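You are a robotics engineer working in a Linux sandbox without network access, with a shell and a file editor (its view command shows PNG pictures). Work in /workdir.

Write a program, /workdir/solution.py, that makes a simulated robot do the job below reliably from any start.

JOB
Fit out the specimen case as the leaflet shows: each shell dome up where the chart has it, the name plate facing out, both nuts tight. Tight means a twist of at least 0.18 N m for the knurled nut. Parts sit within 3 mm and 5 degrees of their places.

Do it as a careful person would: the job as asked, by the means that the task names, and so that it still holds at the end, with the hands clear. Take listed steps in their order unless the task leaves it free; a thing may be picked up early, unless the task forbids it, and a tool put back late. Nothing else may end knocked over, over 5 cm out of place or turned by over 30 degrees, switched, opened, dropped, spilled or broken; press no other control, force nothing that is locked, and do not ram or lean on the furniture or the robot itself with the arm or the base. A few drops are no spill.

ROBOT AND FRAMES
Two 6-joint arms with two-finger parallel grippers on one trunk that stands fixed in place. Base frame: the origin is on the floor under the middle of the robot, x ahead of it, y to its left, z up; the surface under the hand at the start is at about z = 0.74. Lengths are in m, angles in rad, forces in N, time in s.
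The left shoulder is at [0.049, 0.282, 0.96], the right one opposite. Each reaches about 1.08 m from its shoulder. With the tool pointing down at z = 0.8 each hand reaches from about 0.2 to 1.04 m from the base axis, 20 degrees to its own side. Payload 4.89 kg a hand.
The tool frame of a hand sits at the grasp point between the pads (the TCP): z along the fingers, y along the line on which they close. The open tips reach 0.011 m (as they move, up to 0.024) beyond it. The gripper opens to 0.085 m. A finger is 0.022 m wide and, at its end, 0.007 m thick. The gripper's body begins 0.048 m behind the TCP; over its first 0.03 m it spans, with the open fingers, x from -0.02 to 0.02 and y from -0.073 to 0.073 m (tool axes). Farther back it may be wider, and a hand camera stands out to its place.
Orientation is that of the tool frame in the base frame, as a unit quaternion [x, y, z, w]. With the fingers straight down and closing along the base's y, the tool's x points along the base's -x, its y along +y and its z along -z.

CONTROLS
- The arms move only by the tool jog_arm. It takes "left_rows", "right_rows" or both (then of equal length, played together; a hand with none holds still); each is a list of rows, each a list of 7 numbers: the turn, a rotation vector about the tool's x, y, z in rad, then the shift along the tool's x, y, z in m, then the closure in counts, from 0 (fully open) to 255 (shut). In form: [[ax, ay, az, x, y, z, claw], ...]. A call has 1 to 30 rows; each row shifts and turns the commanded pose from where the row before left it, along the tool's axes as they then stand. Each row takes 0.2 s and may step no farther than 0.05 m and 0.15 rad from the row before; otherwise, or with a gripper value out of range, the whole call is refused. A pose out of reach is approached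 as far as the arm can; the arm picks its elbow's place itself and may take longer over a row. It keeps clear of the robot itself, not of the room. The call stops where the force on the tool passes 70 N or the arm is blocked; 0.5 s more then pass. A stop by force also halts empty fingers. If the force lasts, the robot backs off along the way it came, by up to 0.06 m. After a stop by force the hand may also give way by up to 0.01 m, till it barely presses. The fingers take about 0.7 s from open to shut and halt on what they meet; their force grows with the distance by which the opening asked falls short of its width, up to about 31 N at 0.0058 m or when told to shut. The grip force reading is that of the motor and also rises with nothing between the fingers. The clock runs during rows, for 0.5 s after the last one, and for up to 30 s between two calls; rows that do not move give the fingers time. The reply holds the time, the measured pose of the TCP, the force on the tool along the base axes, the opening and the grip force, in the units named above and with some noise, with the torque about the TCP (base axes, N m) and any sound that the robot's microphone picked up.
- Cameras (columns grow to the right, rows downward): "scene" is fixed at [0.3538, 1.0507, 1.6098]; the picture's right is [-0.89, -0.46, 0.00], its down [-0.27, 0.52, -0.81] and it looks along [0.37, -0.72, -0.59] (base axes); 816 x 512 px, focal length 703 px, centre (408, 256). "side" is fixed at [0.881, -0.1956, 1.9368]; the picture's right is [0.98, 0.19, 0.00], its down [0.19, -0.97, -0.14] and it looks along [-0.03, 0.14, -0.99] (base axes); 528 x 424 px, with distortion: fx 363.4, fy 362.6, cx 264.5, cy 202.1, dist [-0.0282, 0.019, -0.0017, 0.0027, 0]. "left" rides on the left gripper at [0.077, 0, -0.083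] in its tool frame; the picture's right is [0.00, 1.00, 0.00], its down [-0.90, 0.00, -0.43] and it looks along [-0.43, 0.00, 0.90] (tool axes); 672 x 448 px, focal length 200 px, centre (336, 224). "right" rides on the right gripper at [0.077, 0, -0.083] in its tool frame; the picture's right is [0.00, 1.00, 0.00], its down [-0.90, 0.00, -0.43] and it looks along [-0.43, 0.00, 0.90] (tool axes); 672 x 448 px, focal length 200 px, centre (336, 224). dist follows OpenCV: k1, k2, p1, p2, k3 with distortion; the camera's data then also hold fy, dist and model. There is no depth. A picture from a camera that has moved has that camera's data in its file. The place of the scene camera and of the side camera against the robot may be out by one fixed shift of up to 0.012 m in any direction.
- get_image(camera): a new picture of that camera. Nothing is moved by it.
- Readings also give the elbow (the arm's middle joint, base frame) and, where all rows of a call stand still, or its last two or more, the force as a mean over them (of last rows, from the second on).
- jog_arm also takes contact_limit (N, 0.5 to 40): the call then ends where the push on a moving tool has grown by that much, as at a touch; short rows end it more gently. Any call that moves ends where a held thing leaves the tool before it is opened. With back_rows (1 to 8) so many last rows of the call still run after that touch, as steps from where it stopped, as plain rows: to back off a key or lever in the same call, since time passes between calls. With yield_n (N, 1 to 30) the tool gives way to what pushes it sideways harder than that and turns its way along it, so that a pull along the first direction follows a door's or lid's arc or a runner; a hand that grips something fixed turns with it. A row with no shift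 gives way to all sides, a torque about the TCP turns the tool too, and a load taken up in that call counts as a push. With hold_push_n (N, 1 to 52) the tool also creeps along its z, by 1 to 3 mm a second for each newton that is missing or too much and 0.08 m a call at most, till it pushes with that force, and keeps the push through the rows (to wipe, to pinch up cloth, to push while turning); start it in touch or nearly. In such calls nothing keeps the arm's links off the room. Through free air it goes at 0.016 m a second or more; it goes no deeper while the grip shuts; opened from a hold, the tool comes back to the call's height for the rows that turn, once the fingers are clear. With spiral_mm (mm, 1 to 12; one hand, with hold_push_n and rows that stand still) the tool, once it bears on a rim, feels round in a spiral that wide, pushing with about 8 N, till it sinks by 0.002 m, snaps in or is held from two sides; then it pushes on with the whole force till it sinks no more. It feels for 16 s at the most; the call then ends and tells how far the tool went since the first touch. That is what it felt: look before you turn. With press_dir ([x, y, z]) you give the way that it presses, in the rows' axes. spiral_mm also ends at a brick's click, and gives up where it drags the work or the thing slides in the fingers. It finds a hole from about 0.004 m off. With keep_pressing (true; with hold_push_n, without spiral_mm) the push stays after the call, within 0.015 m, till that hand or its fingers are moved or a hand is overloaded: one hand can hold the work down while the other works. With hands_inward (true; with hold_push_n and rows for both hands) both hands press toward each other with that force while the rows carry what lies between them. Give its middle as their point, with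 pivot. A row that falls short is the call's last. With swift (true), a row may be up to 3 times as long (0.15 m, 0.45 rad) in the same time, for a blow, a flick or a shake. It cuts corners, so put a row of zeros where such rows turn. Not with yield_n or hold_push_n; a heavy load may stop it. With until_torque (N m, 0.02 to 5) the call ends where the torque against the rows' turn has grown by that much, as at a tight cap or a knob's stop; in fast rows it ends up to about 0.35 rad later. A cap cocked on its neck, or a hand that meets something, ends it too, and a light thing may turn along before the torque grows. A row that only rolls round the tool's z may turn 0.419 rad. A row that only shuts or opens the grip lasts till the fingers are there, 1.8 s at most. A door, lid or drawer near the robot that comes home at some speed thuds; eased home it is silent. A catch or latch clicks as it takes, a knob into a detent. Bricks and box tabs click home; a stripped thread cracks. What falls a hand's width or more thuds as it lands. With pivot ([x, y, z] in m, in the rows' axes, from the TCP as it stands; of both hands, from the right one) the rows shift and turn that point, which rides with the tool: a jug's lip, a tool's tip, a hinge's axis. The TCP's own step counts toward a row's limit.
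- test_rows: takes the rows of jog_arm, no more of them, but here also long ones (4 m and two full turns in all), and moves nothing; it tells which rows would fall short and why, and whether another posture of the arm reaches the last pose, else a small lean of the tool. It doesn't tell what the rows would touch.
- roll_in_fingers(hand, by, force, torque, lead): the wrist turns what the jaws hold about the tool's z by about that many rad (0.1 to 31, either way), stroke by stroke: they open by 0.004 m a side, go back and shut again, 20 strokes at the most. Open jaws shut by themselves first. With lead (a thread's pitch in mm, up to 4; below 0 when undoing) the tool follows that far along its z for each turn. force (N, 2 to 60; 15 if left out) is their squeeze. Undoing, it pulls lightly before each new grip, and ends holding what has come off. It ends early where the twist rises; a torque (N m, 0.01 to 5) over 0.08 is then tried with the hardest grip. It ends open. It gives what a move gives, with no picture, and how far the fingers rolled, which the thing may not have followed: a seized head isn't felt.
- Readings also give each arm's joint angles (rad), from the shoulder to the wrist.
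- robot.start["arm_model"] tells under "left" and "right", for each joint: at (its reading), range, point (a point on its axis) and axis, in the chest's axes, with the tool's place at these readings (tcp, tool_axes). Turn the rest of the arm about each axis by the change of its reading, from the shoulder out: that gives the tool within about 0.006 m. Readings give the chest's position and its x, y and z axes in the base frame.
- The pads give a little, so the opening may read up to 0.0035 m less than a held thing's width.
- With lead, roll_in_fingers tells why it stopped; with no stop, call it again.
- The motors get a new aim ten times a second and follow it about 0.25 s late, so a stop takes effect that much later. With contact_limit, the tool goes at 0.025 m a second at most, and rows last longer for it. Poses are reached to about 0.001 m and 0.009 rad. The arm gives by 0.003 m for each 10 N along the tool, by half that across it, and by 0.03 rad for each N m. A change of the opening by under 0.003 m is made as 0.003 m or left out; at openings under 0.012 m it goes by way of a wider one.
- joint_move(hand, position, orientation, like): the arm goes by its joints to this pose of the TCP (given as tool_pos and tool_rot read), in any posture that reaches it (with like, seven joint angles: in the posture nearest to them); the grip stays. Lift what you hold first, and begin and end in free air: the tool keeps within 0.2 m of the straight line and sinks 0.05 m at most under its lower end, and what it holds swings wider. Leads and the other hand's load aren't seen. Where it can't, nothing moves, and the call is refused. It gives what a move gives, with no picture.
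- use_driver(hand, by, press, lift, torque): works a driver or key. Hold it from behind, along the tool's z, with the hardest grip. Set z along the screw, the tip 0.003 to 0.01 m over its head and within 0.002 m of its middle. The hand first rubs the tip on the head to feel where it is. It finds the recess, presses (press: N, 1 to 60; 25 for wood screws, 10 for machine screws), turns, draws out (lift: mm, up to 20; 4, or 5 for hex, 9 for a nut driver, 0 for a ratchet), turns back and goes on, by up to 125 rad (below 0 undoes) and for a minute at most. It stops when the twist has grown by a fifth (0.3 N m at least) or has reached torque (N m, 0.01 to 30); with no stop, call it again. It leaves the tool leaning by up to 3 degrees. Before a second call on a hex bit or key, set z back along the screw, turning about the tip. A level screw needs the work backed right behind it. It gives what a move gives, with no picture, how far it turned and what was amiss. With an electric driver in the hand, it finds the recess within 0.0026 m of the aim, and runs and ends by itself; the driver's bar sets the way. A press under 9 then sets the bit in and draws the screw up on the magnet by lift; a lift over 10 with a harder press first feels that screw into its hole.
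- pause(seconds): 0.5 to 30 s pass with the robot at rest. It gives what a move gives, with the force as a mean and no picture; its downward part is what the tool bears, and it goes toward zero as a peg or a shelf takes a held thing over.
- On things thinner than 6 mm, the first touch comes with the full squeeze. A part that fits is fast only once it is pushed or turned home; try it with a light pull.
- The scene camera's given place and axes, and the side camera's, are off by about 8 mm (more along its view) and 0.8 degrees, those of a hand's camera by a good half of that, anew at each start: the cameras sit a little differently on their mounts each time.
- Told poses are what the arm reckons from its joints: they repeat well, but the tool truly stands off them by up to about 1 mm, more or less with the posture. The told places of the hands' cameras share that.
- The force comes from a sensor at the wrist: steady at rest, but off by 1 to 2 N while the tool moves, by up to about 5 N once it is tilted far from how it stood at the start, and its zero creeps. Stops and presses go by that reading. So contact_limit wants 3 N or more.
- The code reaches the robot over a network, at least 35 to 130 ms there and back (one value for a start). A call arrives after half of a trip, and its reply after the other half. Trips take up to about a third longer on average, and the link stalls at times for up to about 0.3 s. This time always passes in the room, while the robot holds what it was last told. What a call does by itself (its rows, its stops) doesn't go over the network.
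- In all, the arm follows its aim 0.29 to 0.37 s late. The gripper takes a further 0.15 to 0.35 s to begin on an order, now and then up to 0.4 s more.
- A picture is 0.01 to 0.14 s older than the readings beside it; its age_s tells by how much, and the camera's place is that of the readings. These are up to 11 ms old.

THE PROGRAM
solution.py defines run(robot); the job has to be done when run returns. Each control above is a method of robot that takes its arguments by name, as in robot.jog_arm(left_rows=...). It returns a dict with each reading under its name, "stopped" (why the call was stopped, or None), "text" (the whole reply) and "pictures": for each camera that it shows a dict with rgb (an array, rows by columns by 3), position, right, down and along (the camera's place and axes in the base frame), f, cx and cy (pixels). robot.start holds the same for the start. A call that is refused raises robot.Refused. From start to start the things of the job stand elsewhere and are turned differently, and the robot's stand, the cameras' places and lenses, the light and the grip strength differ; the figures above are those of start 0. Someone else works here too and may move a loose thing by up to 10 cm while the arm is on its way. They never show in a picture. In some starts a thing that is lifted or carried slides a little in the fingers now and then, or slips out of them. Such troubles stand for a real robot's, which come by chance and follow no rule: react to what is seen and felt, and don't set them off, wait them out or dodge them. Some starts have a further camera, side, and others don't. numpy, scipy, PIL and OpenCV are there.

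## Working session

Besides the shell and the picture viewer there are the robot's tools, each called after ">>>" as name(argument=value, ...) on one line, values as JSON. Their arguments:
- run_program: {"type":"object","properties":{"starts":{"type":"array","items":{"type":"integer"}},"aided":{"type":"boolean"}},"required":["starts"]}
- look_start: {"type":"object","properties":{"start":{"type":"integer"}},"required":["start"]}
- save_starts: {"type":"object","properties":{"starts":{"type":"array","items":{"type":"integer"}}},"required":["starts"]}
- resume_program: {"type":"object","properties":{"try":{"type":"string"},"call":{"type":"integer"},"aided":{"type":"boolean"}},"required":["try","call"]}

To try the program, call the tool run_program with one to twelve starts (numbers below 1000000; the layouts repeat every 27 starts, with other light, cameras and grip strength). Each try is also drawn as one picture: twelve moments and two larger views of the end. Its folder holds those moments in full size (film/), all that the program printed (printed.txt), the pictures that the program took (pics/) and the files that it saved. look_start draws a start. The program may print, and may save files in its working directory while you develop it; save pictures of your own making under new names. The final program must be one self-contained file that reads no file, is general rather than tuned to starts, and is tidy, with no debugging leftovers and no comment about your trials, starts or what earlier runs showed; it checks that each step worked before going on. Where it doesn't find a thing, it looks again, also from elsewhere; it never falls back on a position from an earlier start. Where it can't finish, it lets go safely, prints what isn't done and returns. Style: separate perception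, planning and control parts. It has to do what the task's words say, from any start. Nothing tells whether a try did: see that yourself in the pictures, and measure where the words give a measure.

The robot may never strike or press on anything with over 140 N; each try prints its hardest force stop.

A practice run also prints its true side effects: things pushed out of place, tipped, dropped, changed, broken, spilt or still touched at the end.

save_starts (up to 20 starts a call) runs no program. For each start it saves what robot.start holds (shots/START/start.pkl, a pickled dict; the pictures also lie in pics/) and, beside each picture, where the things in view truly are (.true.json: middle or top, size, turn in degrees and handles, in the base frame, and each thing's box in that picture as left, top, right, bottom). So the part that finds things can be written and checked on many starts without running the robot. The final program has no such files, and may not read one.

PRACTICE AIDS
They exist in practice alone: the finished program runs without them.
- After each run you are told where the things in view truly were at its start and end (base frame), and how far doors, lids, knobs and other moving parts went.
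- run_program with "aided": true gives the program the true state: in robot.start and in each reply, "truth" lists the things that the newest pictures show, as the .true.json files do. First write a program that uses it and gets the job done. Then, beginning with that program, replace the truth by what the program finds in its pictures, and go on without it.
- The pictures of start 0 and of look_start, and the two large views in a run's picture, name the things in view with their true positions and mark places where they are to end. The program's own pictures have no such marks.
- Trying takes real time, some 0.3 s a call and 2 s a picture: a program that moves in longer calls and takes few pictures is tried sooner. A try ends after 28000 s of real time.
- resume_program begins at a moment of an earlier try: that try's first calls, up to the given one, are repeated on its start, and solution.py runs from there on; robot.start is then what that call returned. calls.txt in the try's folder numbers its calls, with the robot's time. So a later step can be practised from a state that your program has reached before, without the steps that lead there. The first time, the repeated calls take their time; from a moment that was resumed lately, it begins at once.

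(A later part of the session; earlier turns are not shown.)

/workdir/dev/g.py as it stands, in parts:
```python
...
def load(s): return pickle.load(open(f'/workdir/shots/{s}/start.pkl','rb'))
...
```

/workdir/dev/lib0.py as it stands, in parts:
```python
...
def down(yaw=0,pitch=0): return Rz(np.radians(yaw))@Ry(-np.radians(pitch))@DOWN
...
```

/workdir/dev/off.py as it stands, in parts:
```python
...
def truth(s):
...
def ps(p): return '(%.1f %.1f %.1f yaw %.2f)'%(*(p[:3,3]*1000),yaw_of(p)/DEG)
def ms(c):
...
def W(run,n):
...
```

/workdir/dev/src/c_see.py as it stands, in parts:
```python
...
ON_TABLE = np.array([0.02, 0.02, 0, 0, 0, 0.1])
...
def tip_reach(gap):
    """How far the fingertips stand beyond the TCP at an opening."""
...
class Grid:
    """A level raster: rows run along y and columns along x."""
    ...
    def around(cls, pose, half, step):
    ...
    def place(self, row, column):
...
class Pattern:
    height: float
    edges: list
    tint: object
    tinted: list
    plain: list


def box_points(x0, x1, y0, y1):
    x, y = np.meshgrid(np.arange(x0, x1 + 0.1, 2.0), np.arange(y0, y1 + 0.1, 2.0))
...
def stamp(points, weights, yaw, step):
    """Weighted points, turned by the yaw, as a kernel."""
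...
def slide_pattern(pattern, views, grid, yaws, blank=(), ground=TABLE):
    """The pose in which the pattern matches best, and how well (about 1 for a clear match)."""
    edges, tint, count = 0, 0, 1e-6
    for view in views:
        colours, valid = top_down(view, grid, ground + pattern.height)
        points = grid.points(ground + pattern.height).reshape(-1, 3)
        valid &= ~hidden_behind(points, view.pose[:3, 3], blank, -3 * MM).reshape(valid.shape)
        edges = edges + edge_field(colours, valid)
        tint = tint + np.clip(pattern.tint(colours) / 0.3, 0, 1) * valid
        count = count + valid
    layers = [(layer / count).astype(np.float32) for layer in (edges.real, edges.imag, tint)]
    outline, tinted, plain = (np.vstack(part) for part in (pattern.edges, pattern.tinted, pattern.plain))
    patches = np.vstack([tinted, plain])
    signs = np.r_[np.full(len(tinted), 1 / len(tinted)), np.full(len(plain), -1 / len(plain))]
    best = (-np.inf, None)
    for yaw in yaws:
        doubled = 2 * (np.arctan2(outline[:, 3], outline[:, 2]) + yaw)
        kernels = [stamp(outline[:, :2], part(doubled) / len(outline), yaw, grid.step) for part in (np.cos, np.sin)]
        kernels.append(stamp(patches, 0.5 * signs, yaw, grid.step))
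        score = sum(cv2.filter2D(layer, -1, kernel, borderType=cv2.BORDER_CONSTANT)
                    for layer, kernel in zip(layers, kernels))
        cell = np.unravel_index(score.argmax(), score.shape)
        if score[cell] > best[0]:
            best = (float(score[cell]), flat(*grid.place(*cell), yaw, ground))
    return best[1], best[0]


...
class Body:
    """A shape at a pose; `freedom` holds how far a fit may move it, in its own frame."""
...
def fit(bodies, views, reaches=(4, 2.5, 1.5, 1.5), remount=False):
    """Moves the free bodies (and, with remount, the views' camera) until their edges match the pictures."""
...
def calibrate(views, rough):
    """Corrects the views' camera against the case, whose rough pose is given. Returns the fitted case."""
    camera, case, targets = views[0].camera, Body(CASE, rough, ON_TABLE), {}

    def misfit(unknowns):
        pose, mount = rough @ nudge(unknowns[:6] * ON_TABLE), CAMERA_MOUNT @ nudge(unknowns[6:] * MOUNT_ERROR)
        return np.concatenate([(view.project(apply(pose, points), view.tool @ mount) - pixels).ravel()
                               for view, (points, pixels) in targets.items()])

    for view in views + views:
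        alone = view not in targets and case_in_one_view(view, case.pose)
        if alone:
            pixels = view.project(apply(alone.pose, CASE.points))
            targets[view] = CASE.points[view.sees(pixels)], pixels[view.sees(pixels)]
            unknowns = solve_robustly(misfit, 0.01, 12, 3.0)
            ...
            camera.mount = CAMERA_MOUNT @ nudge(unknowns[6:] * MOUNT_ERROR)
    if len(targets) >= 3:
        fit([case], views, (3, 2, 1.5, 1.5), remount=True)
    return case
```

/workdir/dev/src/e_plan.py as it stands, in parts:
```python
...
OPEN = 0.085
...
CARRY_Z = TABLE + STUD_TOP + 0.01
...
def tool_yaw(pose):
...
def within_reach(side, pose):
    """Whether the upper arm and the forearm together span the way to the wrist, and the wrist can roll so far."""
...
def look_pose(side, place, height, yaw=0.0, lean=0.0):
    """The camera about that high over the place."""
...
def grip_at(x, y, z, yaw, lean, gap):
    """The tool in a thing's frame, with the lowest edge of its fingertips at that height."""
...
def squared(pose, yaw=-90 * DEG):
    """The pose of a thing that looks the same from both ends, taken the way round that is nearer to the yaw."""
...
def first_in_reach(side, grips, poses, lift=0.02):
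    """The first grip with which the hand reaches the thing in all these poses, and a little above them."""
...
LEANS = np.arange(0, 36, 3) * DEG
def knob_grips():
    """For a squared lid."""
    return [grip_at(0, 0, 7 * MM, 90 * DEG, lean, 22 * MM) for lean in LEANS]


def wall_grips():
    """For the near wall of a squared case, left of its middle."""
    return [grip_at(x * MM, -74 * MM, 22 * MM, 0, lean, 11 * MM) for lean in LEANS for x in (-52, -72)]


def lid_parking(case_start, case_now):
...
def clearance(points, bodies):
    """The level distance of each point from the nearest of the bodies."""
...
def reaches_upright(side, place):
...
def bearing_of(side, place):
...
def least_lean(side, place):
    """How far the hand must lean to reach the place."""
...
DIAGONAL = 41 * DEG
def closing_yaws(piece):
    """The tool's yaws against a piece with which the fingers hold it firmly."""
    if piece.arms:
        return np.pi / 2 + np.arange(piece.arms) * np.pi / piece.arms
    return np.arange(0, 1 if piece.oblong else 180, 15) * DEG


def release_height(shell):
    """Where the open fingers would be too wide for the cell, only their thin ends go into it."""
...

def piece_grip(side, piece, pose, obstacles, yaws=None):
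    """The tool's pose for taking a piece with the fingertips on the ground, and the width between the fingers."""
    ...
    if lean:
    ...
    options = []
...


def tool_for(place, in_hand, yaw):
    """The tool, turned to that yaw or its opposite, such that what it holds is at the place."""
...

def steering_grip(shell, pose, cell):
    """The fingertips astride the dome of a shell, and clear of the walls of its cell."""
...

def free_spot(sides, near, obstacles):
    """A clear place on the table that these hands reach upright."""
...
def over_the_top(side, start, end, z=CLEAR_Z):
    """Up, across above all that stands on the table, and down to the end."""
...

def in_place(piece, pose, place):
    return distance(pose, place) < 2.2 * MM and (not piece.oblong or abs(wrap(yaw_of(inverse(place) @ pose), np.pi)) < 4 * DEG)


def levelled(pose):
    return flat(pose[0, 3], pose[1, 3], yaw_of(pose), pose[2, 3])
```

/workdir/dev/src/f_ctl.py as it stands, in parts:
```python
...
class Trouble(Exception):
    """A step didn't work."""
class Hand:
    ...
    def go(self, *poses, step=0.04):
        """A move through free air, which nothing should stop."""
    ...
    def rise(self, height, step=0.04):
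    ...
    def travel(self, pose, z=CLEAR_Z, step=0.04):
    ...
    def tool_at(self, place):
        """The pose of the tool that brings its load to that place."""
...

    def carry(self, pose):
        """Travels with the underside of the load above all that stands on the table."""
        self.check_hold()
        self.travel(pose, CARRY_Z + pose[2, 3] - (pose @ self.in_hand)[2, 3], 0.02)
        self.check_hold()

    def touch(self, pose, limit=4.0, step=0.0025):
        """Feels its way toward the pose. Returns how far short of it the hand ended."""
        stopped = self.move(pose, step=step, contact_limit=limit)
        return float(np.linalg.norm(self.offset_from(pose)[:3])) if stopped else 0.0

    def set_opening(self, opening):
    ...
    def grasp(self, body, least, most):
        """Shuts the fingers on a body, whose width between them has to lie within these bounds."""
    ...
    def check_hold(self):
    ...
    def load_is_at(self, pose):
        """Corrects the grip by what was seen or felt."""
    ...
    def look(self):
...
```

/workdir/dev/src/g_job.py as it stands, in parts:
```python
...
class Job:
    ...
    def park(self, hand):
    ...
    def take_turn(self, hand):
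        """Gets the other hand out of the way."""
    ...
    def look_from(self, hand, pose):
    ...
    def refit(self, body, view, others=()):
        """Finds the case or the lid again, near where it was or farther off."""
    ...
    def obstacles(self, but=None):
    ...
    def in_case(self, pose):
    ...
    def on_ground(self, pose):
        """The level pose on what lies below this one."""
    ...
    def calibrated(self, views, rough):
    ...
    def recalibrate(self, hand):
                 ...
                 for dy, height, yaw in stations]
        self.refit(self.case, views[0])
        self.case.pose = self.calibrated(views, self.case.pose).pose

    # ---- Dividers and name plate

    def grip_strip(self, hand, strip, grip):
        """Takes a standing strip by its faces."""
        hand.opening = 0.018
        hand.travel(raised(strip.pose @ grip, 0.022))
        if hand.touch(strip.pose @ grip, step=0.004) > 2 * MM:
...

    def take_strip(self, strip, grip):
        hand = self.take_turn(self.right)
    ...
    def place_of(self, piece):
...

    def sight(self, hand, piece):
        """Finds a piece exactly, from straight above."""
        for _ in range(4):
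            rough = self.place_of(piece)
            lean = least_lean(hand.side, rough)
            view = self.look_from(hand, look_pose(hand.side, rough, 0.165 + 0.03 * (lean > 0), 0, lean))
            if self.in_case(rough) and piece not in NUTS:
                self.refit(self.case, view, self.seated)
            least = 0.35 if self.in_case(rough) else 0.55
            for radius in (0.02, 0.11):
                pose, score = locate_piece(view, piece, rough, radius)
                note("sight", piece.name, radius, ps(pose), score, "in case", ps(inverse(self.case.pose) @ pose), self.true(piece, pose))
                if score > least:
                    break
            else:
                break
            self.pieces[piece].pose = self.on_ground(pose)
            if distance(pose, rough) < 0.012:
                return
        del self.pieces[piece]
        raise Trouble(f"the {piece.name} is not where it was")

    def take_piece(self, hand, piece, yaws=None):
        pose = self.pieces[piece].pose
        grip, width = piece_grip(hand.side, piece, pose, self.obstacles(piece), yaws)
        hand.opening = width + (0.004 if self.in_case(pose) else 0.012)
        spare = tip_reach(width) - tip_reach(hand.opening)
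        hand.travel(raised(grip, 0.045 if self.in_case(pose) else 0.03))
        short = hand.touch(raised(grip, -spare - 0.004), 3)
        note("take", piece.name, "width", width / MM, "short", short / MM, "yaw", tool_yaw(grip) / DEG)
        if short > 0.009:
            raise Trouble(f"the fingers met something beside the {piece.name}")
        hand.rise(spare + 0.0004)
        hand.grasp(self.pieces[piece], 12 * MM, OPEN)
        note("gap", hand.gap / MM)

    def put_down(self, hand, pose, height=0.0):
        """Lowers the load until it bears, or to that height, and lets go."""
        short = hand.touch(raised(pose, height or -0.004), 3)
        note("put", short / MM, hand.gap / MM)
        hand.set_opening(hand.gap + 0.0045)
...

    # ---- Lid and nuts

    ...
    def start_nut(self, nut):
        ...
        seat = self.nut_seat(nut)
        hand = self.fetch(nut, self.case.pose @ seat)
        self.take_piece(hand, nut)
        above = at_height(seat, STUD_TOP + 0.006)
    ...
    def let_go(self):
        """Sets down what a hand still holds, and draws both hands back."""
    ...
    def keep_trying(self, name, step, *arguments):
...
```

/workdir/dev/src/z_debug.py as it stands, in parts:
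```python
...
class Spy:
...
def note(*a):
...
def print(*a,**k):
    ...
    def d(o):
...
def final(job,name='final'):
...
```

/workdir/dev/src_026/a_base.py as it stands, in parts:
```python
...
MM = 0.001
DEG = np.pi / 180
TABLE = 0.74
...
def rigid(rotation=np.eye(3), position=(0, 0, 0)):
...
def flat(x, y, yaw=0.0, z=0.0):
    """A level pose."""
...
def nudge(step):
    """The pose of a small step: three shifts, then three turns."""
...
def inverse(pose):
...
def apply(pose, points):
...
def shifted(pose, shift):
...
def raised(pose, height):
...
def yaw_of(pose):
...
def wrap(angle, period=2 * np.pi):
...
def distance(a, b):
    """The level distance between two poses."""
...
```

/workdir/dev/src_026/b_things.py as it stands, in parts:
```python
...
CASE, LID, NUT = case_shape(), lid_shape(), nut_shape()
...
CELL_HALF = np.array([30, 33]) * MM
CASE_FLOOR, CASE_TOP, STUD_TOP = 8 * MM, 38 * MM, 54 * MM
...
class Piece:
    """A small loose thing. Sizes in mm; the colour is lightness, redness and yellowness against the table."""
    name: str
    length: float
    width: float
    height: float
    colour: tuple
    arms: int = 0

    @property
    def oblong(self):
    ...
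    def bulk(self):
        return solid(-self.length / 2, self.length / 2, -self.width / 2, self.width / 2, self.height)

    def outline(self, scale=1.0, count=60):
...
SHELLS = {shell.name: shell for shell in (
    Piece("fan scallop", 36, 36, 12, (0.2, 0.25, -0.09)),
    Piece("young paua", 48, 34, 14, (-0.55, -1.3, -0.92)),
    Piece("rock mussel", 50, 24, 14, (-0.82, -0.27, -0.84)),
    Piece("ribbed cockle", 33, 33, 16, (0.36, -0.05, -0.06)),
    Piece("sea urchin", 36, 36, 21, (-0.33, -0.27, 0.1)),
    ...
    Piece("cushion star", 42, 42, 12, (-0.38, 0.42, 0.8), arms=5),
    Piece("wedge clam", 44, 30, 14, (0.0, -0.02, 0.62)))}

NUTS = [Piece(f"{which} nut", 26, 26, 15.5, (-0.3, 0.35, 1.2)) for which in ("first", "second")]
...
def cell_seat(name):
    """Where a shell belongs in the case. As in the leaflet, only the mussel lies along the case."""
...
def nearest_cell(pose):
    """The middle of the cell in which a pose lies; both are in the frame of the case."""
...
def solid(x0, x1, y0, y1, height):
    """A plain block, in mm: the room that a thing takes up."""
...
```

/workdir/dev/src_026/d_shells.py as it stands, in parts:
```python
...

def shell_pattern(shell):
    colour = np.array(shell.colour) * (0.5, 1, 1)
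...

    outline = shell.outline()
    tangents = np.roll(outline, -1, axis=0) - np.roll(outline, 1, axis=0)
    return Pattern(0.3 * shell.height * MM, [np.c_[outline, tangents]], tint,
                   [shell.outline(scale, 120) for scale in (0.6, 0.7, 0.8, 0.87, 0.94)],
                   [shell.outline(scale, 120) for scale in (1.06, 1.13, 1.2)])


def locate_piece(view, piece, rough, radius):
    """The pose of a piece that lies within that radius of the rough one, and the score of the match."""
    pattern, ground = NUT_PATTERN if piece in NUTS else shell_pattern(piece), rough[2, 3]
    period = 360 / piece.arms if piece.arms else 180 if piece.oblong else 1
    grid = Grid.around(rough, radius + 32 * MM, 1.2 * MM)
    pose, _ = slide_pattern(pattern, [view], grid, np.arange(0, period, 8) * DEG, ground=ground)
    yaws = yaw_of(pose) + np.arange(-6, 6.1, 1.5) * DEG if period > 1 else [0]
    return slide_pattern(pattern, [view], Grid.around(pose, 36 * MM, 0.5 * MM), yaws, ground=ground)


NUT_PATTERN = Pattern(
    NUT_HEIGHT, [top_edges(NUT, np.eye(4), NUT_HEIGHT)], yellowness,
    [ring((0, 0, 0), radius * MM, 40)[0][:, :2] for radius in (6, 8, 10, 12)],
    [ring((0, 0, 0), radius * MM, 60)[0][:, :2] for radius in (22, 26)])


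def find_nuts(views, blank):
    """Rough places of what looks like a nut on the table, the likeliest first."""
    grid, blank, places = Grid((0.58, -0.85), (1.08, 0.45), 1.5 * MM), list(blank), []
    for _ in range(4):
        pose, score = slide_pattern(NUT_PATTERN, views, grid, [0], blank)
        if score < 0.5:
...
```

```bash
cd /workdir/dev; cp -r src src_027; grep -h -A1 "# take" ../runs/027*/log.txt >/dev/null; python3 - <<'E'
import re,glob,numpy as np
G={}
for f in glob.glob('/workdir/runs/027*/log.txt'):
    nm=None
    for l in open(f):
        m=re.match(r'\s+# take (.*?) width',l)
        if m: nm=m[1]
        m=re.match(r'\s+# gap (\S+)',l)
        if m: G.setdefault(nm,[]).append(float(m[1]))
for k,v in G.items(): print(k,len(v),np.round(np.quantile(v,[0,.25,.5,.75,1]),1))
E
python3 - <<'E'
import re
p='/workdir/dev/src/c_see.py';s=open(p).read()
s=s.replace('''    tinted: list
    plain: list

''','''    tinted: list
    plain: list
    tint_weight: float = 0.5

''').replace("stamp(patches, 0.5 * signs, yaw, grid.step)","stamp(patches, pattern.tint_weight * signs, yaw, grid.step)")
open(p,'w').write(s)
p='/workdir/dev/src/d_shells.py';s=open(p).read()
s=s.replace("def shell_pattern(shell):","def shell_pattern(shell, scale=0.96, tint_weight=0.5):").replace("outline = shell.outline()\n    tangents","outline = shell.outline(scale, 150)\n    tangents")
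s=s.replace('''[shell.outline(scale, 120) for scale in (0.6, 0.7, 0.8, 0.87, 0.94)],
                   [shell.outline(scale, 120) for scale in (1.06, 1.13, 1.2)])''','''[shell.outline(share, 120) for share in (0.6, 0.7, 0.8, 0.9)],
                   [shell.outline(share, 120) for share in (1.04, 1.12, 1.2)], tint_weight)''')
a=s.index("def locate_piece");b=s.index("NUT_PATTERN = ")
s=s[:a]+'''def locate_piece(view, piece, rough, radius):
    """The pose of a piece that lies within that radius of the rough one, and the score of the match.

    The colour tells which piece it is; the rim alone tells exactly where, since shade misleads the colour.
    """
    def slide(pattern, grid, yaws):
        return slide_pattern(pattern, [view], grid, yaws, ground=rough[2, 3])

    wide = Grid.around(rough, radius + 32 * MM, 1.2 * MM)
    if piece in NUTS:
        return slide(NUT_PATTERN, Grid.around(slide(NUT_PATTERN, wide, [0])[0], 36 * MM, 0.5 * MM), [0])
    yaws = np.arange(0, 360 / piece.arms if piece.arms else 180 if piece.oblong else 1, 6) * DEG
    pose, score = slide(shell_pattern(piece), wide, yaws)
    near = Grid.around(pose, piece.length * MM / 2 + 6 * MM, 0.4 * MM)
    if len(yaws) > 1:
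        yaws = yaw_of(slide(shell_pattern(piece, 0.95, 0), near, yaws)[0]) + np.arange(-4, 4.1) * DEG
    rims = [slide(shell_pattern(piece, scale, 0), near, yaws) for scale in (0.92, 0.95, 0.98)]
    return max(rims, key=lambda rim: rim[1])[0], score


'''+s[b:]
open(p,'w').write(s)
E
cat > sh5.py <<'E'
from off import *
E=pickle.load(open('shells2.pkl','rb'));t0=time.time()
for name in SHELLS:
    out=[]
    for ic in (False,True):
        R=[(locate_piece(W(d['run'],d['n']),SHELLS[name],d['got'],.02),d) for d in E if d['name']==name and d['incase']==ic]
        if not R: continue
        o=np.array([[*(inverse(d['true'])@r[0])[:2,3]/MM,wrap(yaw_of(inverse(d['true'])@r[0]),np.pi*(.4 if 'star' in name else 1))/DEG,r[1]] for r,d in R])
        out.append('%4.1f %4.1f sd %.1f %.1f'%(*o.mean(0)[:2],*o.std(0)[:2])+(' yaw %4.1f sd %.1f'%(o[:,2].mean(),o[:,2].std()) if SHELLS[name].oblong else '')+' sc %.2f/%.2f'%(o[:,3].mean(),o[:,3].min()))
    print('  %-8s'%name[-7:],' | '.join(out))
print((time.time()-t0)/len(E))
E
python3 sh5.py
```

```text
sea urchin 20 [34.7 34.8 34.8 34.8 35.2]
wedge clam 16 [26.7 28.1 28.4 28.4 42.4]
ribbed cockle 15 [31.3 32.3 32.4 32.8 33.3]
cushion star 10 [39.4 39.5 39.6 39.6 40.9]
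rock mussel 13 [22.8 23.2 23.5 23.6 49.1]
violet snail 15 [28.4 29.6 29.7 31.5 32. ]
young paua 12 [33.2 33.3 33.6 33.7 42.2]
turban snail 16 [30.  30.2 30.4 30.7 30.9]
fan scallop 15 [33.6 34.6 34.8 35.7 36.4]
spotted cowrie 12 [26.4 26.6 26.8 26.8 27.3]
first nut 13 [24.8 25.2 25.5 25.8 26.1]
second nut 11 [25.3 25.6 25.7 25.9 26. ]
  scallop  -0.1  0.4 sd 0.5 0.6 sc 0.89/0.85 | -0.0  0.7 sd 0.8 0.8 sc 0.76/0.66
  ng paua   0.2  0.4 sd 0.5 0.5 yaw -0.3 sd 2.0 sc 1.31/1.27 |  0.0  0.2 sd 0.5 0.8 yaw -0.2 sd 0.9 sc 1.35/1.31
   mussel  -0.1 -0.0 sd 0.5 0.6 yaw -0.1 sd 0.8 sc 1.22/1.17 | -0.2  0.2 sd 0.6 0.5 yaw -0.1 sd 0.6 sc 1.20/1.14
   cockle  -0.1  0.2 sd 0.4 0.5 sc 1.07/0.92 | -0.3 -0.0 sd 0.5 0.6 sc 0.90/0.83
   urchin  -0.1  0.6 sd 0.7 0.3 sc 0.66/0.57 |  0.0  0.1 sd 0.8 0.6 sc 0.97/0.88
   cowrie   0.1  0.0 sd 0.5 0.8 yaw -1.3 sd 1.1 sc 0.90/0.68 | -1.4  0.8 sd 6.7 4.2 yaw -1.8 sd 6.9 sc 0.73/0.52
  n snail   0.1  0.1 sd 0.6 0.5 sc 1.12/0.83 |  0.0  0.2 sd 0.9 0.4 sc 0.75/0.58
  t snail  -0.0  0.1 sd 1.0 0.6 sc 1.19/1.12 | -0.4 -0.1 sd 0.8 0.5 sc 1.26/1.21
  on star  -1.6  0.1 sd 0.5 0.4 sc 0.90/0.83 | -1.4 -0.0 sd 0.6 0.5 sc 1.01/0.88
  ge clam  
0.25160787019087244
```

```bash
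cd /workdir/dev; cat > sh6.py <<'E'
from off import *
E=pickle.load(open('shells2.pkl','rb'));p=SHELLS['spotted cowrie']
for d in E:
    if d['name']==p.name and d['incase']:
        v=W(d['run'],d['n']);r,s=locate_piece(v,p,d['got'],.02)
        c,_=slide_pattern(shell_pattern(p),[v],Grid.around(d['got'],.052,1.2*MM),np.arange(0,180,6)*DEG,ground=d['got'][2,3])
        print(d['run'][-2:],d['n'],ps(inverse(d['true'])@c),ps(inverse(d['true'])@r),round(s,2))
E
python3 sh6.py
```

```text
32 217 (0.1 -0.3 0.0 yaw -178.00) (-0.3 0.5 0.0 yaw -2.00) 0.78
32 223 (0.1 0.0 0.0 yaw -4.00) (0.1 0.0 0.0 yaw 0.00) 0.77
33 191 (0.2 0.6 0.0 yaw -5.00) (0.3 -0.2 0.0 yaw -1.00) 0.74
33 197 (0.4 0.7 0.0 yaw -5.00) (0.9 -0.1 0.0 yaw -1.00) 0.73
34 377 (0.0 -0.2 0.0 yaw 177.00) (0.5 -1.0 0.0 yaw -0.00) 0.62
34 383 (-0.1 -0.2 0.0 yaw 3.00) (0.3 -0.2 0.0 yaw -0.00) 0.65
35 373 (0.6 -2.1 0.0 yaw 0.00) (0.2 -2.1 0.0 yaw 3.00) 0.52
35 381 (0.3 -1.3 0.0 yaw -1.00) (0.3 -2.1 0.0 yaw 2.00) 0.57
36 349 (-0.2 1.6 0.0 yaw -179.00) (0.2 1.2 0.0 yaw 179.00) 0.97
37 318 (0.2 0.8 0.0 yaw 176.00) (0.2 0.8 0.0 yaw 175.00) 0.75
38 206 (-0.0 0.3 0.0 yaw -1.00) (0.0 -0.1 0.0 yaw -1.00) 0.87
38 212 (-0.1 0.2 0.0 yaw -1.00) (-0.1 -0.2 0.0 yaw -1.00) 0.87
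39 395 (-0.3 1.2 0.0 yaw -180.00) (0.5 0.8 0.0 yaw -178.00) 0.89
40 365 (-26.1 16.1 0.0 yaw -55.00) (-29.9 18.2 0.0 yaw -30.00) 0.52
40 371 (0.5 -0.1 0.0 yaw -7.00) (-0.2 -1.3 0.0 yaw -177.00) 0.54
42 372 (0.5 1.8 0.0 yaw -1.00) (0.4 1.4 0.0 yaw -0.00) 0.97
42 378 (0.1 1.8 0.0 yaw -1.00) (0.4 1.3 0.0 yaw -0.00) 0.97
43 348 (0.5 -0.4 0.0 yaw -0.00) (-0.2 -0.9 0.0 yaw -0.00) 0.58
43 354 (0.3 -0.1 0.0 yaw -6.00) (-0.1 -0.1 0.0 yaw -3.00) 0.59
```

```bash
cd /workdir/dev; grep -ih "reach" ../runs/027*/log.txt | grep -v "#" | sed -e 's/.*gap/gap/' | cut -c1-330 | head -5; grep -ih "reach" ../runs/027*/log.txt | grep -v "#" | wc -l; grep -h "thud\|sound" ../runs/02[67]*/log.txt | sed -e 's/ t .*gap/ gap/' | cut -c1-220 | head -12; python3 - <<'E'
from off import *
R=[]
for s in range(32):
    T=[t for t in truth(s) if t['name']=='short divider']
    if T: R.append(max(np.hypot(t['centre'][0]-.06,t['centre'][1]+.42) for t in T))
print(np.round(sorted(R),3))
E
```

```text
gap 0.0173 0.1 None | right hand out of reach, approached as far as the arm can: row 4 (row 4: joint 3 at its end (1 is at the shoulder); short by 0.018 m and 0.0 rad) right joints allow a turn about the tool's z of: [1.92, -4.014]
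gap 0.0173 0.1 None | right hand out of reach, approached as far as the arm can: row 4 (row 4: joint 3 at its end (1 is at the shoulder); short by 0.005 m and 0.0 rad) right joints allow a turn about the tool's z of: [1.92, -4.014]
gap 0.0175 0.2 None | right hand out of reach, approached as far as the arm can: row 4 (row 4: joint 3 at its end (1 is at the shoulder); short by 0.015 m and 0.0 rad) right joints allow a turn about the tool's z of: [1.92, -4.014]
gap 0.0175 0.2 None | right hand out of reach, approached as far as the arm can: row 5 (row 5: joint 3 at its end (1 is at the shoulder); short by 0.005 m and 0.0 rad) right joints allow a turn about the tool's z of: [1.92, -4.014]
gap 0.0175 0.1 None | right hand out of reach, approached as far as the arm can: row 4 (row 4: joint 3 at its end (1 is at the shoulder); short by 0.016 m and 0.0 rad) right joints allow a turn about the tool's z of: [1.92, -4.014]
8
[0.85  0.857 0.858 0.86  0.862 0.862 0.874 0.875 0.877 0.88  0.881 0.882
 0.883 0.884 0.886 0.886 0.888 0.89  0.892 0.894 0.896 0.896 0.906 0.906
 0.906 0.906 0.906 0.91  0.913 0.913 0.916 0.929]
```

```bash
cd /workdir/dev; python3 - <<'E'
def sub(p,*pairs):
    p='/workdir/dev/src/'+p;s=open(p).read()
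    for a,b in zip(pairs[::2],pairs[1::2]):
        if isinstance(a,tuple):
            i=s.index(a[0]);j=s.index(a[1],i);s=s[:i]+b+s[j:]
        else:
            assert s.count(a)==1,(p,a,s.count(a));s=s.replace(a,b)
    open(p,'w').write(s)
open('/workdir/dev/ed.py','w').write('''def sub(p,*pairs):
    p='/workdir/dev/src/'+p;s=open(p).read()
    for a,b in zip(pairs[::2],pairs[1::2]):
        if isinstance(a,tuple):
            i=s.index(a[0]);j=s.index(a[1],i) if a[1] else len(s);s=s[:i]+b+s[j:]
        else:
            assert s.count(a)==1,(p,a,s.count(a));s=s.replace(a,b)
    open(p,'w').write(s)
''')
sub('b_things.py',
'''Piece("fan scallop", 36, 36, 12''','''Piece("fan scallop", 36, 36, 12''',
'''Piece("wedge clam", 44, 30, 14''','''Piece("wedge clam", 44, 29, 14''',
'''        return solid(-self.length / 2, self.length / 2, -self.width / 2, self.width / 2, self.height)''',
'''        return solid(-self.length / 2, self.length / 2, -self.length / 2, self.length / 2, self.height)''')
sub('c_see.py',
'''    if len(targets) >= 3:
        fit(''','''    if targets:
        fit(''')
sub('d_shells.py',
'def locate_piece(view, piece, rough, radius):','def locate_piece(view, piece, rough, radius, blank):',
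'slide_pattern(pattern, [view], grid, yaws, ground=rough[2, 3])','slide_pattern(pattern, [view], grid, yaws, blank * (grid is wide), rough[2, 3])')
sub('e_plan.py',
('def piece_grip(','def tool_for('),'''def span_of(piece, pose, frame):
    """Where a piece begins and ends along the y of a frame."""
    outline = apply(inverse(frame) @ pose, np.c_[piece.outline(), np.zeros(60)])
    return outline[:, 1].min(), outline[:, 1].max()


@dataclass
class Pinch:
    """How to take a piece: the tool, with the shut fingertips on the ground, and the opening to go down with.

    `room` is the least space between a finger and the piece, and `settled` the piece's pose once it is squeezed.
    """
    tool: np.ndarray
    width: float
    opening: float
    room: float
    settled: np.ndarray


def table_pinch(side, piece, pose, obstacles):
    lean = least_lean(side, pose)
    yaws = bearing_of(side, pose) + np.array([0, -15, 15]) * DEG if lean else yaw_of(pose) + closing_yaws(piece)
    options = []
    for yaw in wrap(yaws, np.pi):
        frame = flat(*pose[:2, 3], yaw, pose[2, 3])
        low, high = span_of(piece, pose, frame)
        tool = frame @ grip_at(0.005 * (lean > 0), (low + high) / 2, 0, 0, lean, high - low)
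        fingers = [(x, y, 0) for x in (-0.011, 0.011) for y in (low - 0.02, high + 0.02)]
        merit = min(clearance(apply(frame, fingers), obstacles).min(), 0.01) - 0.001 * abs(yaw)
        options.append((merit + within_reach(side, raised(tool, 0.04)), Pinch(tool, high - low, high - low + 0.012, 0.006, pose)))
    return max(options, key=lambda option: option[0])[1]


def cell_pinch(shell, pose, cell):
    """The fingers keep clear of the walls of the cell and, as far as that allows, of the shell."""
    off, options = inverse(cell) @ pose, []
    turns = np.arange(-48, 49, 4) * DEG if shell.oblong else closing_yaws(shell) if shell.arms else np.arange(45) * 4 * DEG
    for angle in turns:
        yaw = yaw_of(off) + angle
        low, high = span_of(shell, off, flat(*off[:2, 3], yaw))
        middle = apply(flat(*off[:2, 3], yaw), (0, (low + high) / 2, 0))[:2]
        for opening in np.arange(24, 48) * MM:
            corners = [(s * x, opening / 2 + y, 0) for x, y in ((0.011, 0.007), (0.007, 0.0135)) for s in (1, -1)]
            play = CELL_HALF - 1.1 * MM - abs(apply(flat(0, 0, yaw), corners)[:, :2]).max(axis=0)
            frame = flat(*np.clip(middle, -play, play), yaw, off[2, 3])
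            aside, across, _ = apply(inverse(frame), (*middle, 0))
            room = (opening - high + low) / 2 - abs(across)
            merit = min(room, 3 * MM) - 0.4 * max(abs(aside) - 2 * MM, 0) - 5 * MM * abs(angle) * shell.oblong
            if play.min() > 0:
                settled = frame @ flat(aside, -(low + high) / 2, -angle * (not shell.oblong))
                options.append((merit, cell @ frame, high - low, opening, room, cell @ settled))
    _, frame, width, *rest = max(options, key=lambda option: option[0])
    return Pinch(squared(frame, 0) @ grip_at(0, 0, 0, 0, 0, width), width, *rest)


RAKE_GAP = 16 * MM


def rake_way(side, piece, pose, obstacles):
    """The tool behind a far piece and at the end of a clear lane that leads to upright reach, or None."""
    behind, best, most = piece.length * MM / 2 + 0.017, None, 0.02
    for angle in np.array([0, -15, 15, -30, 30, -45, 45]) * DEG:
        frame = flat(*pose[:2, 3], bearing_of(side, pose) + angle, pose[2, 3])
        grip = first_in_reach(side, [grip_at(behind, 0, 0, 0, lean, RAKE_GAP) for lean in LEANS], [frame], 0.04)
        for length in np.arange(0.03, 0.2, 0.01):
            end = frame @ flat(-length, 0)
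            lane = apply(frame, np.c_[np.linspace(-length, behind, 20), np.zeros((20, 2))])
            room = min(clearance(lane, obstacles).min(), clearance(lane[:1], obstacles)[0] - 0.015, 0.04)
            if grip is not None and room > most + MM and reaches_upright(side, end @ flat(0.025, 0)):
                best, most = (frame @ grip, end @ flat(-0.006, 0) @ grip), room
    return best


''',
('def steering_grip(','def free_spot('),'',
'''    """For a squared lid."""
    return [grip_at(0, 0, 7 * MM, 90 * DEG, lean, 22 * MM) for lean in LEANS]
''','''    """For a squared lid."""
    return [grip_at(0, 0, 7 * MM, 90 * DEG, lean, 22 * MM) for lean in LEANS]


def swayed(grip):
    """A grip on a strip, and the same swayed to either side about the fingertips, for a little more reach."""
    tips = rigid(position=apply(grip, (0, 0, 0.02)))
    return [tips @ nudge((0, 0, 0, sway * DEG, 0, 0)) @ inverse(tips) @ grip for sway in (0, 2, -2, 4, -4, 6, -6)]
''',
('def in_place(','def levelled('),'''def in_place(piece, pose, place):
    angle = wrap(yaw_of(inverse(place) @ pose), np.pi) * piece.oblong
    return distance(pose, place) < 2.4 * MM and abs(angle) < 4.2 * DEG


''')
sub('f_ctl.py',
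('    def carry(','    def touch('),'''    def carry(self, pose):
        """Travels with the underside of the load above all that stands on the table, and feels its way down."""
        self.check_hold()
        *way, end = over_the_top(self.side, self.aim, pose, CARRY_Z + pose[2, 3] - (pose @ self.in_hand)[2, 3])
        self.go(*way, step=0.02)
        self.check_hold()
        if np.linalg.norm((end - self.aim)[:3, 3]) > 2 * MM and self.touch(end, 8, 0.005):
            raise Trouble(f"the {self.side} hand met something with its load")
        self.check_hold()

''')
sub('g_job.py',
'''        self.refit(self.case, views[0])
        self.case.pose = self.calibrated(views, self.case.pose).pose
''','''        self.refit(self.case, views[0])
        case = Body(CASE, self.case.pose, ON_TABLE)
        fit([case], views, (3, 2, 1.5, 1.5), remount=True)
        note("camera", ms(hand.camera), case.support, ps(case.pose))
        self.case.pose = (case if case.support > 0.75 else self.calibrated(views, self.case.pose)).pose
''',
('        hand.opening = 0.018\n','    def take_strip('),'''        tool = first_in_reach(hand.side, swayed(grip), [strip.pose], 0.03)
        if tool is None:
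            raise Trouble("a part is out of reach")
        hand.opening = 0.018
        hand.travel(raised(strip.pose @ tool, 0.022))
        if hand.touch(strip.pose @ tool, step=0.004) > 2 * MM:
            raise Trouble("the fingers met a part from above")
        hand.grasp(strip, 2.5 * MM, 6.5 * MM)
        hand.load_is_at(hand.pose @ inverse(grip))

''',
('    def sight(','    # ---- Lid and nuts'),'''    def sight(self, hand, piece):
        """Finds a piece exactly, from straight above."""
        for _ in range(4):
            rough = self.place_of(piece)
            lean = least_lean(hand.side, rough)
            view = self.look_from(hand, look_pose(hand.side, rough, 0.165 + 0.03 * (lean > 0), 0, lean))
            blank = []
            if piece not in NUTS:
                blank = [self.case, *self.seated]
                if self.in_case(rough):
                    self.refit(self.case, view, self.seated)
            for radius in (0.02, 0.11):
                pose, score = locate_piece(view, piece, rough, radius, blank)
                note("sight", piece.name, radius, ps(pose), score, "in case", ps(inverse(self.case.pose) @ pose), self.true(piece, pose))
                if score > (0.42 if self.in_case(pose) else 0.5):
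                    break
            else:
                break
            self.pieces[piece].pose = self.on_ground(pose)
            if distance(pose, rough) < 0.012:
                return
        del self.pieces[piece]
        raise Trouble(f"the {piece.name} is not where it was")

    def feel_down(self, hand, pinch, height):
        """Lowers the open fingers round a piece. Returns how high over the ground they met something."""
        hand.opening = pinch.opening
        tool = raised(pinch.tool, tip_reach(pinch.opening) - tip_reach(pinch.width))
        hand.travel(raised(tool, height))
        short = hand.touch(raised(tool, -0.004), 3) - 0.004
        note("down", "width", pinch.width / MM, "opening", pinch.opening / MM, "room", pinch.room / MM, "high", short / MM, "yaw", tool_yaw(tool) / DEG)
        return short

    def pick_up(self, hand, piece, pinch):
        hand.rise(max(tip_reach(pinch.width) - tip_reach(pinch.opening), 0) + 0.0004)
        self.pieces[piece].pose = pinch.settled
        hand.grasp(self.pieces[piece], 0.6 * piece.width * MM, OPEN)
        note("gap", hand.gap / MM)

    def take_piece(self, hand, piece):
        pinch = table_pinch(hand.side, piece, self.pieces[piece].pose, self.obstacles(piece))
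        if self.feel_down(hand, pinch, 0.03) > 0.005:
            self.pieces = {known: body for known, body in self.pieces.items() if self.in_case(body.pose)}
            raise Trouble(f"the fingers met something beside the {piece.name}")
        self.pick_up(hand, piece, pinch)

    def take_from_cell(self, hand, shell):
        """Takes a shell, or, where a finger finds no room beside it, pushes it toward the middle of its cell."""
        pose = self.pieces[shell].pose
        cell = self.case.pose @ nearest_cell(inverse(self.case.pose) @ pose)
        pinch = cell_pinch(shell, pose, cell)
        if self.feel_down(hand, pinch, 0.036) < 0.0025:
            self.pick_up(hand, shell, pinch)
            return
        hand.rise(0.0004)
        hand.set_opening(np.clip(pinch.opening - 2 * distance(pose, pinch.settled), 0.013, pinch.opening - 0.004))
        hand.set_opening(pinch.opening)
        hand.rise(0.035)

    def put_down(self, hand, pose, height=0.0):
        """Lowers the load until it bears, or to that height, and lets go."""
        short = hand.touch(raised(pose, height or -0.004), 3)
        note("put", short / MM, hand.gap / MM)
        hand.check_hold()
        hand.set_opening(hand.gap + 0.0045)
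        hand.rise(0.035, 0.01)

    def set_aside(self, hand, piece, other):
        """Puts the piece that a hand holds where the other hand, which may be the same, can take it upright."""
        start = hand.load.pose
        spot = free_spot({hand.side, other.side}, start, self.obstacles(piece))
        pose = shifted(hand.pose, spot[:3, 3] - start[:3, 3])
        hand.carry(raised(pose, 0.012))
        self.put_down(hand, pose)

    def rake(self, hand, piece, start, end):
        """Draws a far piece over the table toward the robot."""
        hand.opening = RAKE_GAP
        hand.travel(raised(start, 0.03))
        short = hand.touch(raised(start, -0.004), 3)
        note("rake", short / MM, ps(start), ps(end))
        if short > 0.008:
            raise Trouble(f"the fingers met something behind the {piece.name}")
        hand.rise(0.0012)
        way = end[:3, 3] - start[:3, 3]
        short = hand.touch(shifted(hand.aim, way), 6, 0.005)
        self.pieces[piece].pose = shifted(self.pieces[piece].pose, way * (1 - (short + 0.006) / np.linalg.norm(way)))
        hand.go(shifted(hand.aim, -0.012 * way / np.linalg.norm(way)), step=0.005)

    def hands_for(self, start, place):
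        """The hand that takes a piece where it lies, and the hand that puts it in its place."""
        hands = (self.left, self.right)
        costs = {(taker, putter): least_lean(taker.side, start) + 9 * least_lean(putter.side, place)
                 + 0.01 * (taker is not putter) + 0.001 * (taker.aim[2, 3] > 0.97) for taker in hands for putter in hands}
        return min(costs, key=costs.get)

    def fetch(self, piece, place):
        """Sees to it that a piece lies in the case, or where a hand that reaches the place can take it upright."""
        for _ in range(5):
            hand, putter = self.hands_for(self.place_of(piece), place)
            self.sight(self.take_turn(hand), piece)
            pose = self.pieces[piece].pose
            far = least_lean(hand.side, pose) > 0
            if self.in_case(pose) or hand is putter and not far:
                return hand, putter
            lane = far and rake_way(hand.side, piece, pose, self.obstacles(piece))
            if lane:
                self.rake(hand, piece, *lane)
            else:
                self.take_piece(hand, piece)
                self.set_aside(hand, piece, putter)
        raise Trouble(f"the {piece.name} could not be brought within reach")

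    def put_in_cell(self, hand, shell):
        seat = cell_seat(shell.name)
        diagonals = yaw_of(self.case.pose) + np.array([DIAGONAL, -DIAGONAL])
        yaw = (tool_yaw(hand.tool_at(self.case.pose @ seat)) + shell.skew * DEG if shell.oblong
               else min(diagonals, key=lambda diagonal: abs(wrap(diagonal, np.pi) - tool_yaw(hand.aim))))
        before = self.case.pose
        hand.carry(raised(tool_for(before @ seat, hand.in_hand, yaw), CARRY_Z - TABLE - CASE_FLOOR))
        self.refit(self.case, hand.look(), self.seated)
        goal = tool_for(self.case.pose @ seat, hand.in_hand, yaw + yaw_of(inverse(before) @ self.case.pose))
        hand.carry(raised(goal, 0.034))
        self.put_down(hand, goal, release_height(shell))

    def place_shell(self, shell):
        seat = cell_seat(shell.name)
        for _ in range(8):
            hand, putter = self.fetch(shell, self.case.pose @ seat)
            if in_place(shell, self.pieces[shell].pose, self.case.pose @ seat):
                return
            if self.in_case(self.pieces[shell].pose):
                self.take_from_cell(hand, shell)
            else:
                self.take_piece(hand, shell)
            if not hand.load:
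                continue
            if hand is putter and not (shell.oblong and hand.gap > (shell.width + 1.5) * MM):
                self.put_in_cell(hand, shell)
            else:
                self.set_aside(hand, shell, putter)
        raise Trouble(f"the {shell.name} didn't come to its place")

''',
'''        hand = self.fetch(nut, self.case.pose @ seat)
''','''        hand, _ = self.fetch(nut, self.case.pose @ seat)
''')
sub('b_things.py',
'''    """A small loose thing. Sizes in mm; the colour is lightness, redness and yellowness against the table."""''',
'''    """A small loose thing. Sizes in mm; the colour is lightness, redness and yellowness against the table.

    The skew is the angle in degrees from its length to the fingers that hold it across.
    """''',
'''    arms: int = 0
''','''    arms: int = 0
    skew: float = 0.0
''',
'(-0.55, -1.3, -0.92))','(-0.55, -1.3, -0.92), skew=-3)')
E
python3 build.py : && python3 - <<'E'
from off import *
cell=flat(.7,.1,-90*DEG,.748)
for nm in ('young paua','spotted cowrie','wedge clam','sea urchin','cushion star','rock mussel'):
    c=cell@flat(0,0,yaw_of(cell_seat(nm)))
    for o in ((0,0,0),(3,0,4),(0,3,0),(8,6,30)):
        t=time.time();pose=c@flat(o[0]*MM,o[1]*MM,o[2]*DEG);p=cell_pinch(SHELLS[nm],pose,cell)
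        print(nm,o,'tool',ps(inverse(cell)@p.tool),'w %.1f op %.1f room %.1f'%(p.width/MM,p.opening/MM,p.room/MM),'settled',ps(inverse(pose)@p.settled))
E
```

```text
young paua (0, 0, 0) tool (0.0 0.0 22.7 yaw -90.00) w 34.0 op 30.0 room -2.0 settled (0.0 0.0 0.0 yaw 0.00)
young paua (3, 0, 4) tool (0.0 3.0 22.7 yaw -90.00) w 34.1 op 30.0 room -2.0 settled (0.0 0.0 0.0 yaw -4.00)
young paua (0, 3, 0) tool (-0.4 0.0 22.7 yaw -90.00) w 34.0 op 30.0 room -4.6 settled (0.0 -2.6 0.0 yaw 0.00)
young paua (8, 6, 30) tool (-0.2 2.6 22.6 yaw -44.00) w 35.2 op 41.0 room 2.8 settled (0.0 -0.1 0.0 yaw 16.00)
spotted cowrie (0, 0, 0) tool (0.0 0.0 23.4 yaw -90.00) w 27.0 op 30.0 room 1.5 settled (0.0 0.0 0.0 yaw 0.00)
spotted cowrie (3, 0, 4) tool (0.0 3.0 23.4 yaw -90.00) w 27.1 op 30.0 room 1.5 settled (0.0 0.0 0.0 yaw -4.00)
spotted cowrie (0, 3, 0) tool (-0.4 0.0 23.4 yaw -90.00) w 27.0 op 30.0 room -1.1 settled (0.0 -2.6 0.0 yaw 0.00)
spotted cowrie (8, 6, 30) tool (-2.3 4.7 23.3 yaw -44.00) w 28.2 op 35.0 room 3.2 settled (0.1 -0.2 0.0 yaw 16.00)
wedge clam (0, 0, 0) tool (0.0 0.0 23.2 yaw -90.00) w 29.0 op 30.0 room 0.5 settled (0.0 0.0 0.0 yaw 0.00)
wedge clam (3, 0, 4) tool (0.0 3.0 23.2 yaw -90.00) w 29.1 op 30.0 room 0.5 settled (0.0 0.0 0.0 yaw -4.00)
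wedge clam (0, 3, 0) tool (-0.4 0.0 23.2 yaw -90.00) w 29.0 op 30.0 room -2.1 settled (0.0 -2.6 0.0 yaw 0.00)
wedge clam (8, 6, 30) tool (-1.6 4.0 23.1 yaw -44.00) w 30.4 op 37.0 room 3.1 settled (0.0 -0.2 0.0 yaw 16.00)
sea urchin (0, 0, 0) tool (0.0 0.0 22.5 yaw -140.00) w 36.0 op 42.0 room 3.0 settled (0.0 0.0 0.0 yaw 0.00)
sea urchin (3, 0, 4) tool (0.7 0.0 22.5 yaw -40.00) w 36.0 op 44.0 room 2.5 settled (-1.0 -1.1 0.0 yaw -0.00)
sea urchin (0, 3, 0) tool (0.0 2.6 22.5 yaw -44.00) w 36.0 op 41.0 room 2.2 settled (-0.2 -0.2 0.0 yaw -0.00)
sea urchin (8, 6, 30) tool (1.8 0.0 22.5 yaw -142.00) w 36.0 op 43.0 room 2.6 settled (0.1 -0.9 0.0 yaw 0.00)
cushion star (0, 0, 0) tool (0.5 0.3 22.2 yaw -18.00) w 39.5 op 35.0 room -3.5 settled (-0.4 -1.2 0.0 yaw -0.00)
cushion star (3, 0, 4) tool (0.3 -1.1 22.2 yaw -50.00) w 39.5 op 36.0 room -2.8 settled (-0.9 -0.7 0.0 yaw 0.00)
cushion star (0, 3, 0) tool (0.5 0.3 22.2 yaw -162.00) w 39.5 op 35.0 room -3.3 settled (0.3 -1.0 0.0 yaw 0.00)
cushion star (8, 6, 30) tool (7.3 0.3 22.2 yaw -24.00) w 39.5 op 36.0 room -5.6 settled (-3.1 -2.3 0.0 yaw -0.00)
rock mussel (0, 0, 0) tool (0.0 0.0 23.6 yaw 180.00) w 24.0 op 31.0 room 3.5 settled (0.0 0.0 0.0 yaw 0.00)
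rock mussel (3, 0, 4) tool (3.0 0.0 23.6 yaw -176.00) w 24.0 op 31.0 room 3.5 settled (0.0 0.0 0.0 yaw 0.00)
rock mussel (0, 3, 0) tool (0.0 2.9 23.6 yaw 180.00) w 24.0 op 31.0 room 3.4 settled (0.0 -0.1 0.0 yaw 0.00)
rock mussel (8, 6, 30) tool (6.3 3.1 23.6 yaw -146.00) w 24.2 op 33.0 room 3.0 settled (0.1 -1.4 0.0 yaw 4.00)
```

```bash
cd /workdir/dev; python3 - <<'E'
from ed import sub
sub('e_plan.py',
"np.arange(0, 1 if piece.oblong else 180, 15) * DEG","np.arange(0, 1 if piece.oblong else 180, 3) * DEG",
('    off, options = inverse(cell) @ pose, []','    _, frame, width, *rest'),'''    off, options = inverse(cell) @ pose, []
    for angle in np.arange(0, 180, 3) * DEG:
        yaw, twist = yaw_of(off) + angle, min(wrap(angle - closing_yaws(shell), np.pi), key=abs)
        over = flat(*off[:2, 3], yaw, off[2, 3])
        low, high = span_of(shell, off, over)
        middle, lopsided = apply(over, (0, (low + high) / 2, 0)), np.mean(span_of(shell, off @ flat(0, 0, twist), over))
        for opening in np.arange(24, 48) * MM:
            corners = [(s * x, opening / 2 + y, 0) for x, y in ((0.011, 0.007), (0.007, 0.0135)) for s in (1, -1)]
            play = CELL_HALF - 1.1 * MM - abs(apply(flat(0, 0, yaw), corners)[:, :2]).max(axis=0)
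            if play.min() > 0 and abs(twist) < 50 * DEG:
                frame = flat(*np.clip(middle[:2], -play, play), yaw, off[2, 3])
                aside, across, _ = apply(inverse(frame), middle)
                room = (opening - high + low) / 2 - abs(across)
                merit = min(room, 3 * MM) - 0.4 * max(abs(aside) - 2 * MM, 0) - 5 * MM * abs(twist)
                settled = frame @ flat(aside, -lopsided, twist - angle)
                options.append((merit, cell @ frame, high - low, opening, room, cell @ settled))
''')
E
cat > x_drop.py <<'E'
rng=np.random.default_rng(int(self.case.pose[0,3]*1e6))
for shell in sorted(SHELLS.values(), key=lambda shell: (self.case.pose @ cell_seat(shell.name))[1, 3]):
    try:
        seat=self.case.pose@cell_seat(shell.name)
        hand,_=self.fetch(shell,seat);self.take_piece(hand,shell)
        off=np.array([rng.uniform(-.022,.022),rng.uniform(-.005,.036),0])
        yaw=tool_yaw(hand.tool_at(seat))+rng.uniform(-.4,.4) if shell.oblong else rng.uniform(-.7,.7)
        goal=raised(tool_for(shifted(seat,off),hand.in_hand,yaw),CARRY_Z-TABLE-CASE_FLOOR)
        hand.carry(goal);note('DROP',shell.name,ps(inverse(self.case.pose@cell_seat(shell.name))@hand.load.pose))
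        hand.set_opening(hand.gap+.006)
    except Trouble as t: print('pre',shell.name,t);self.let_go()
    if not self.keep_trying(shell.name,self.place_shell,shell): print('FAILED',shell.name)
self.park(L);self.park(R);final(self,'open')
E
python3 build.py :short_divider_4,@x_drop.py; sed -i 's/for _ in range(4):\n            try/XX/' src/g_job.py; grep -n "def keep_trying" -A10 src/g_job.py
```

```text
592:    def keep_trying(self, name, step, *arguments):
593-        for _ in range(4):
594-            try:
595-                step(*arguments)
596-                note(self.checkpoint(name))
597-                return True
598-            except Trouble as trouble:
599-                print(f"{name}: {trouble}")
600-                self.let_go()
601-        return False
602-
```

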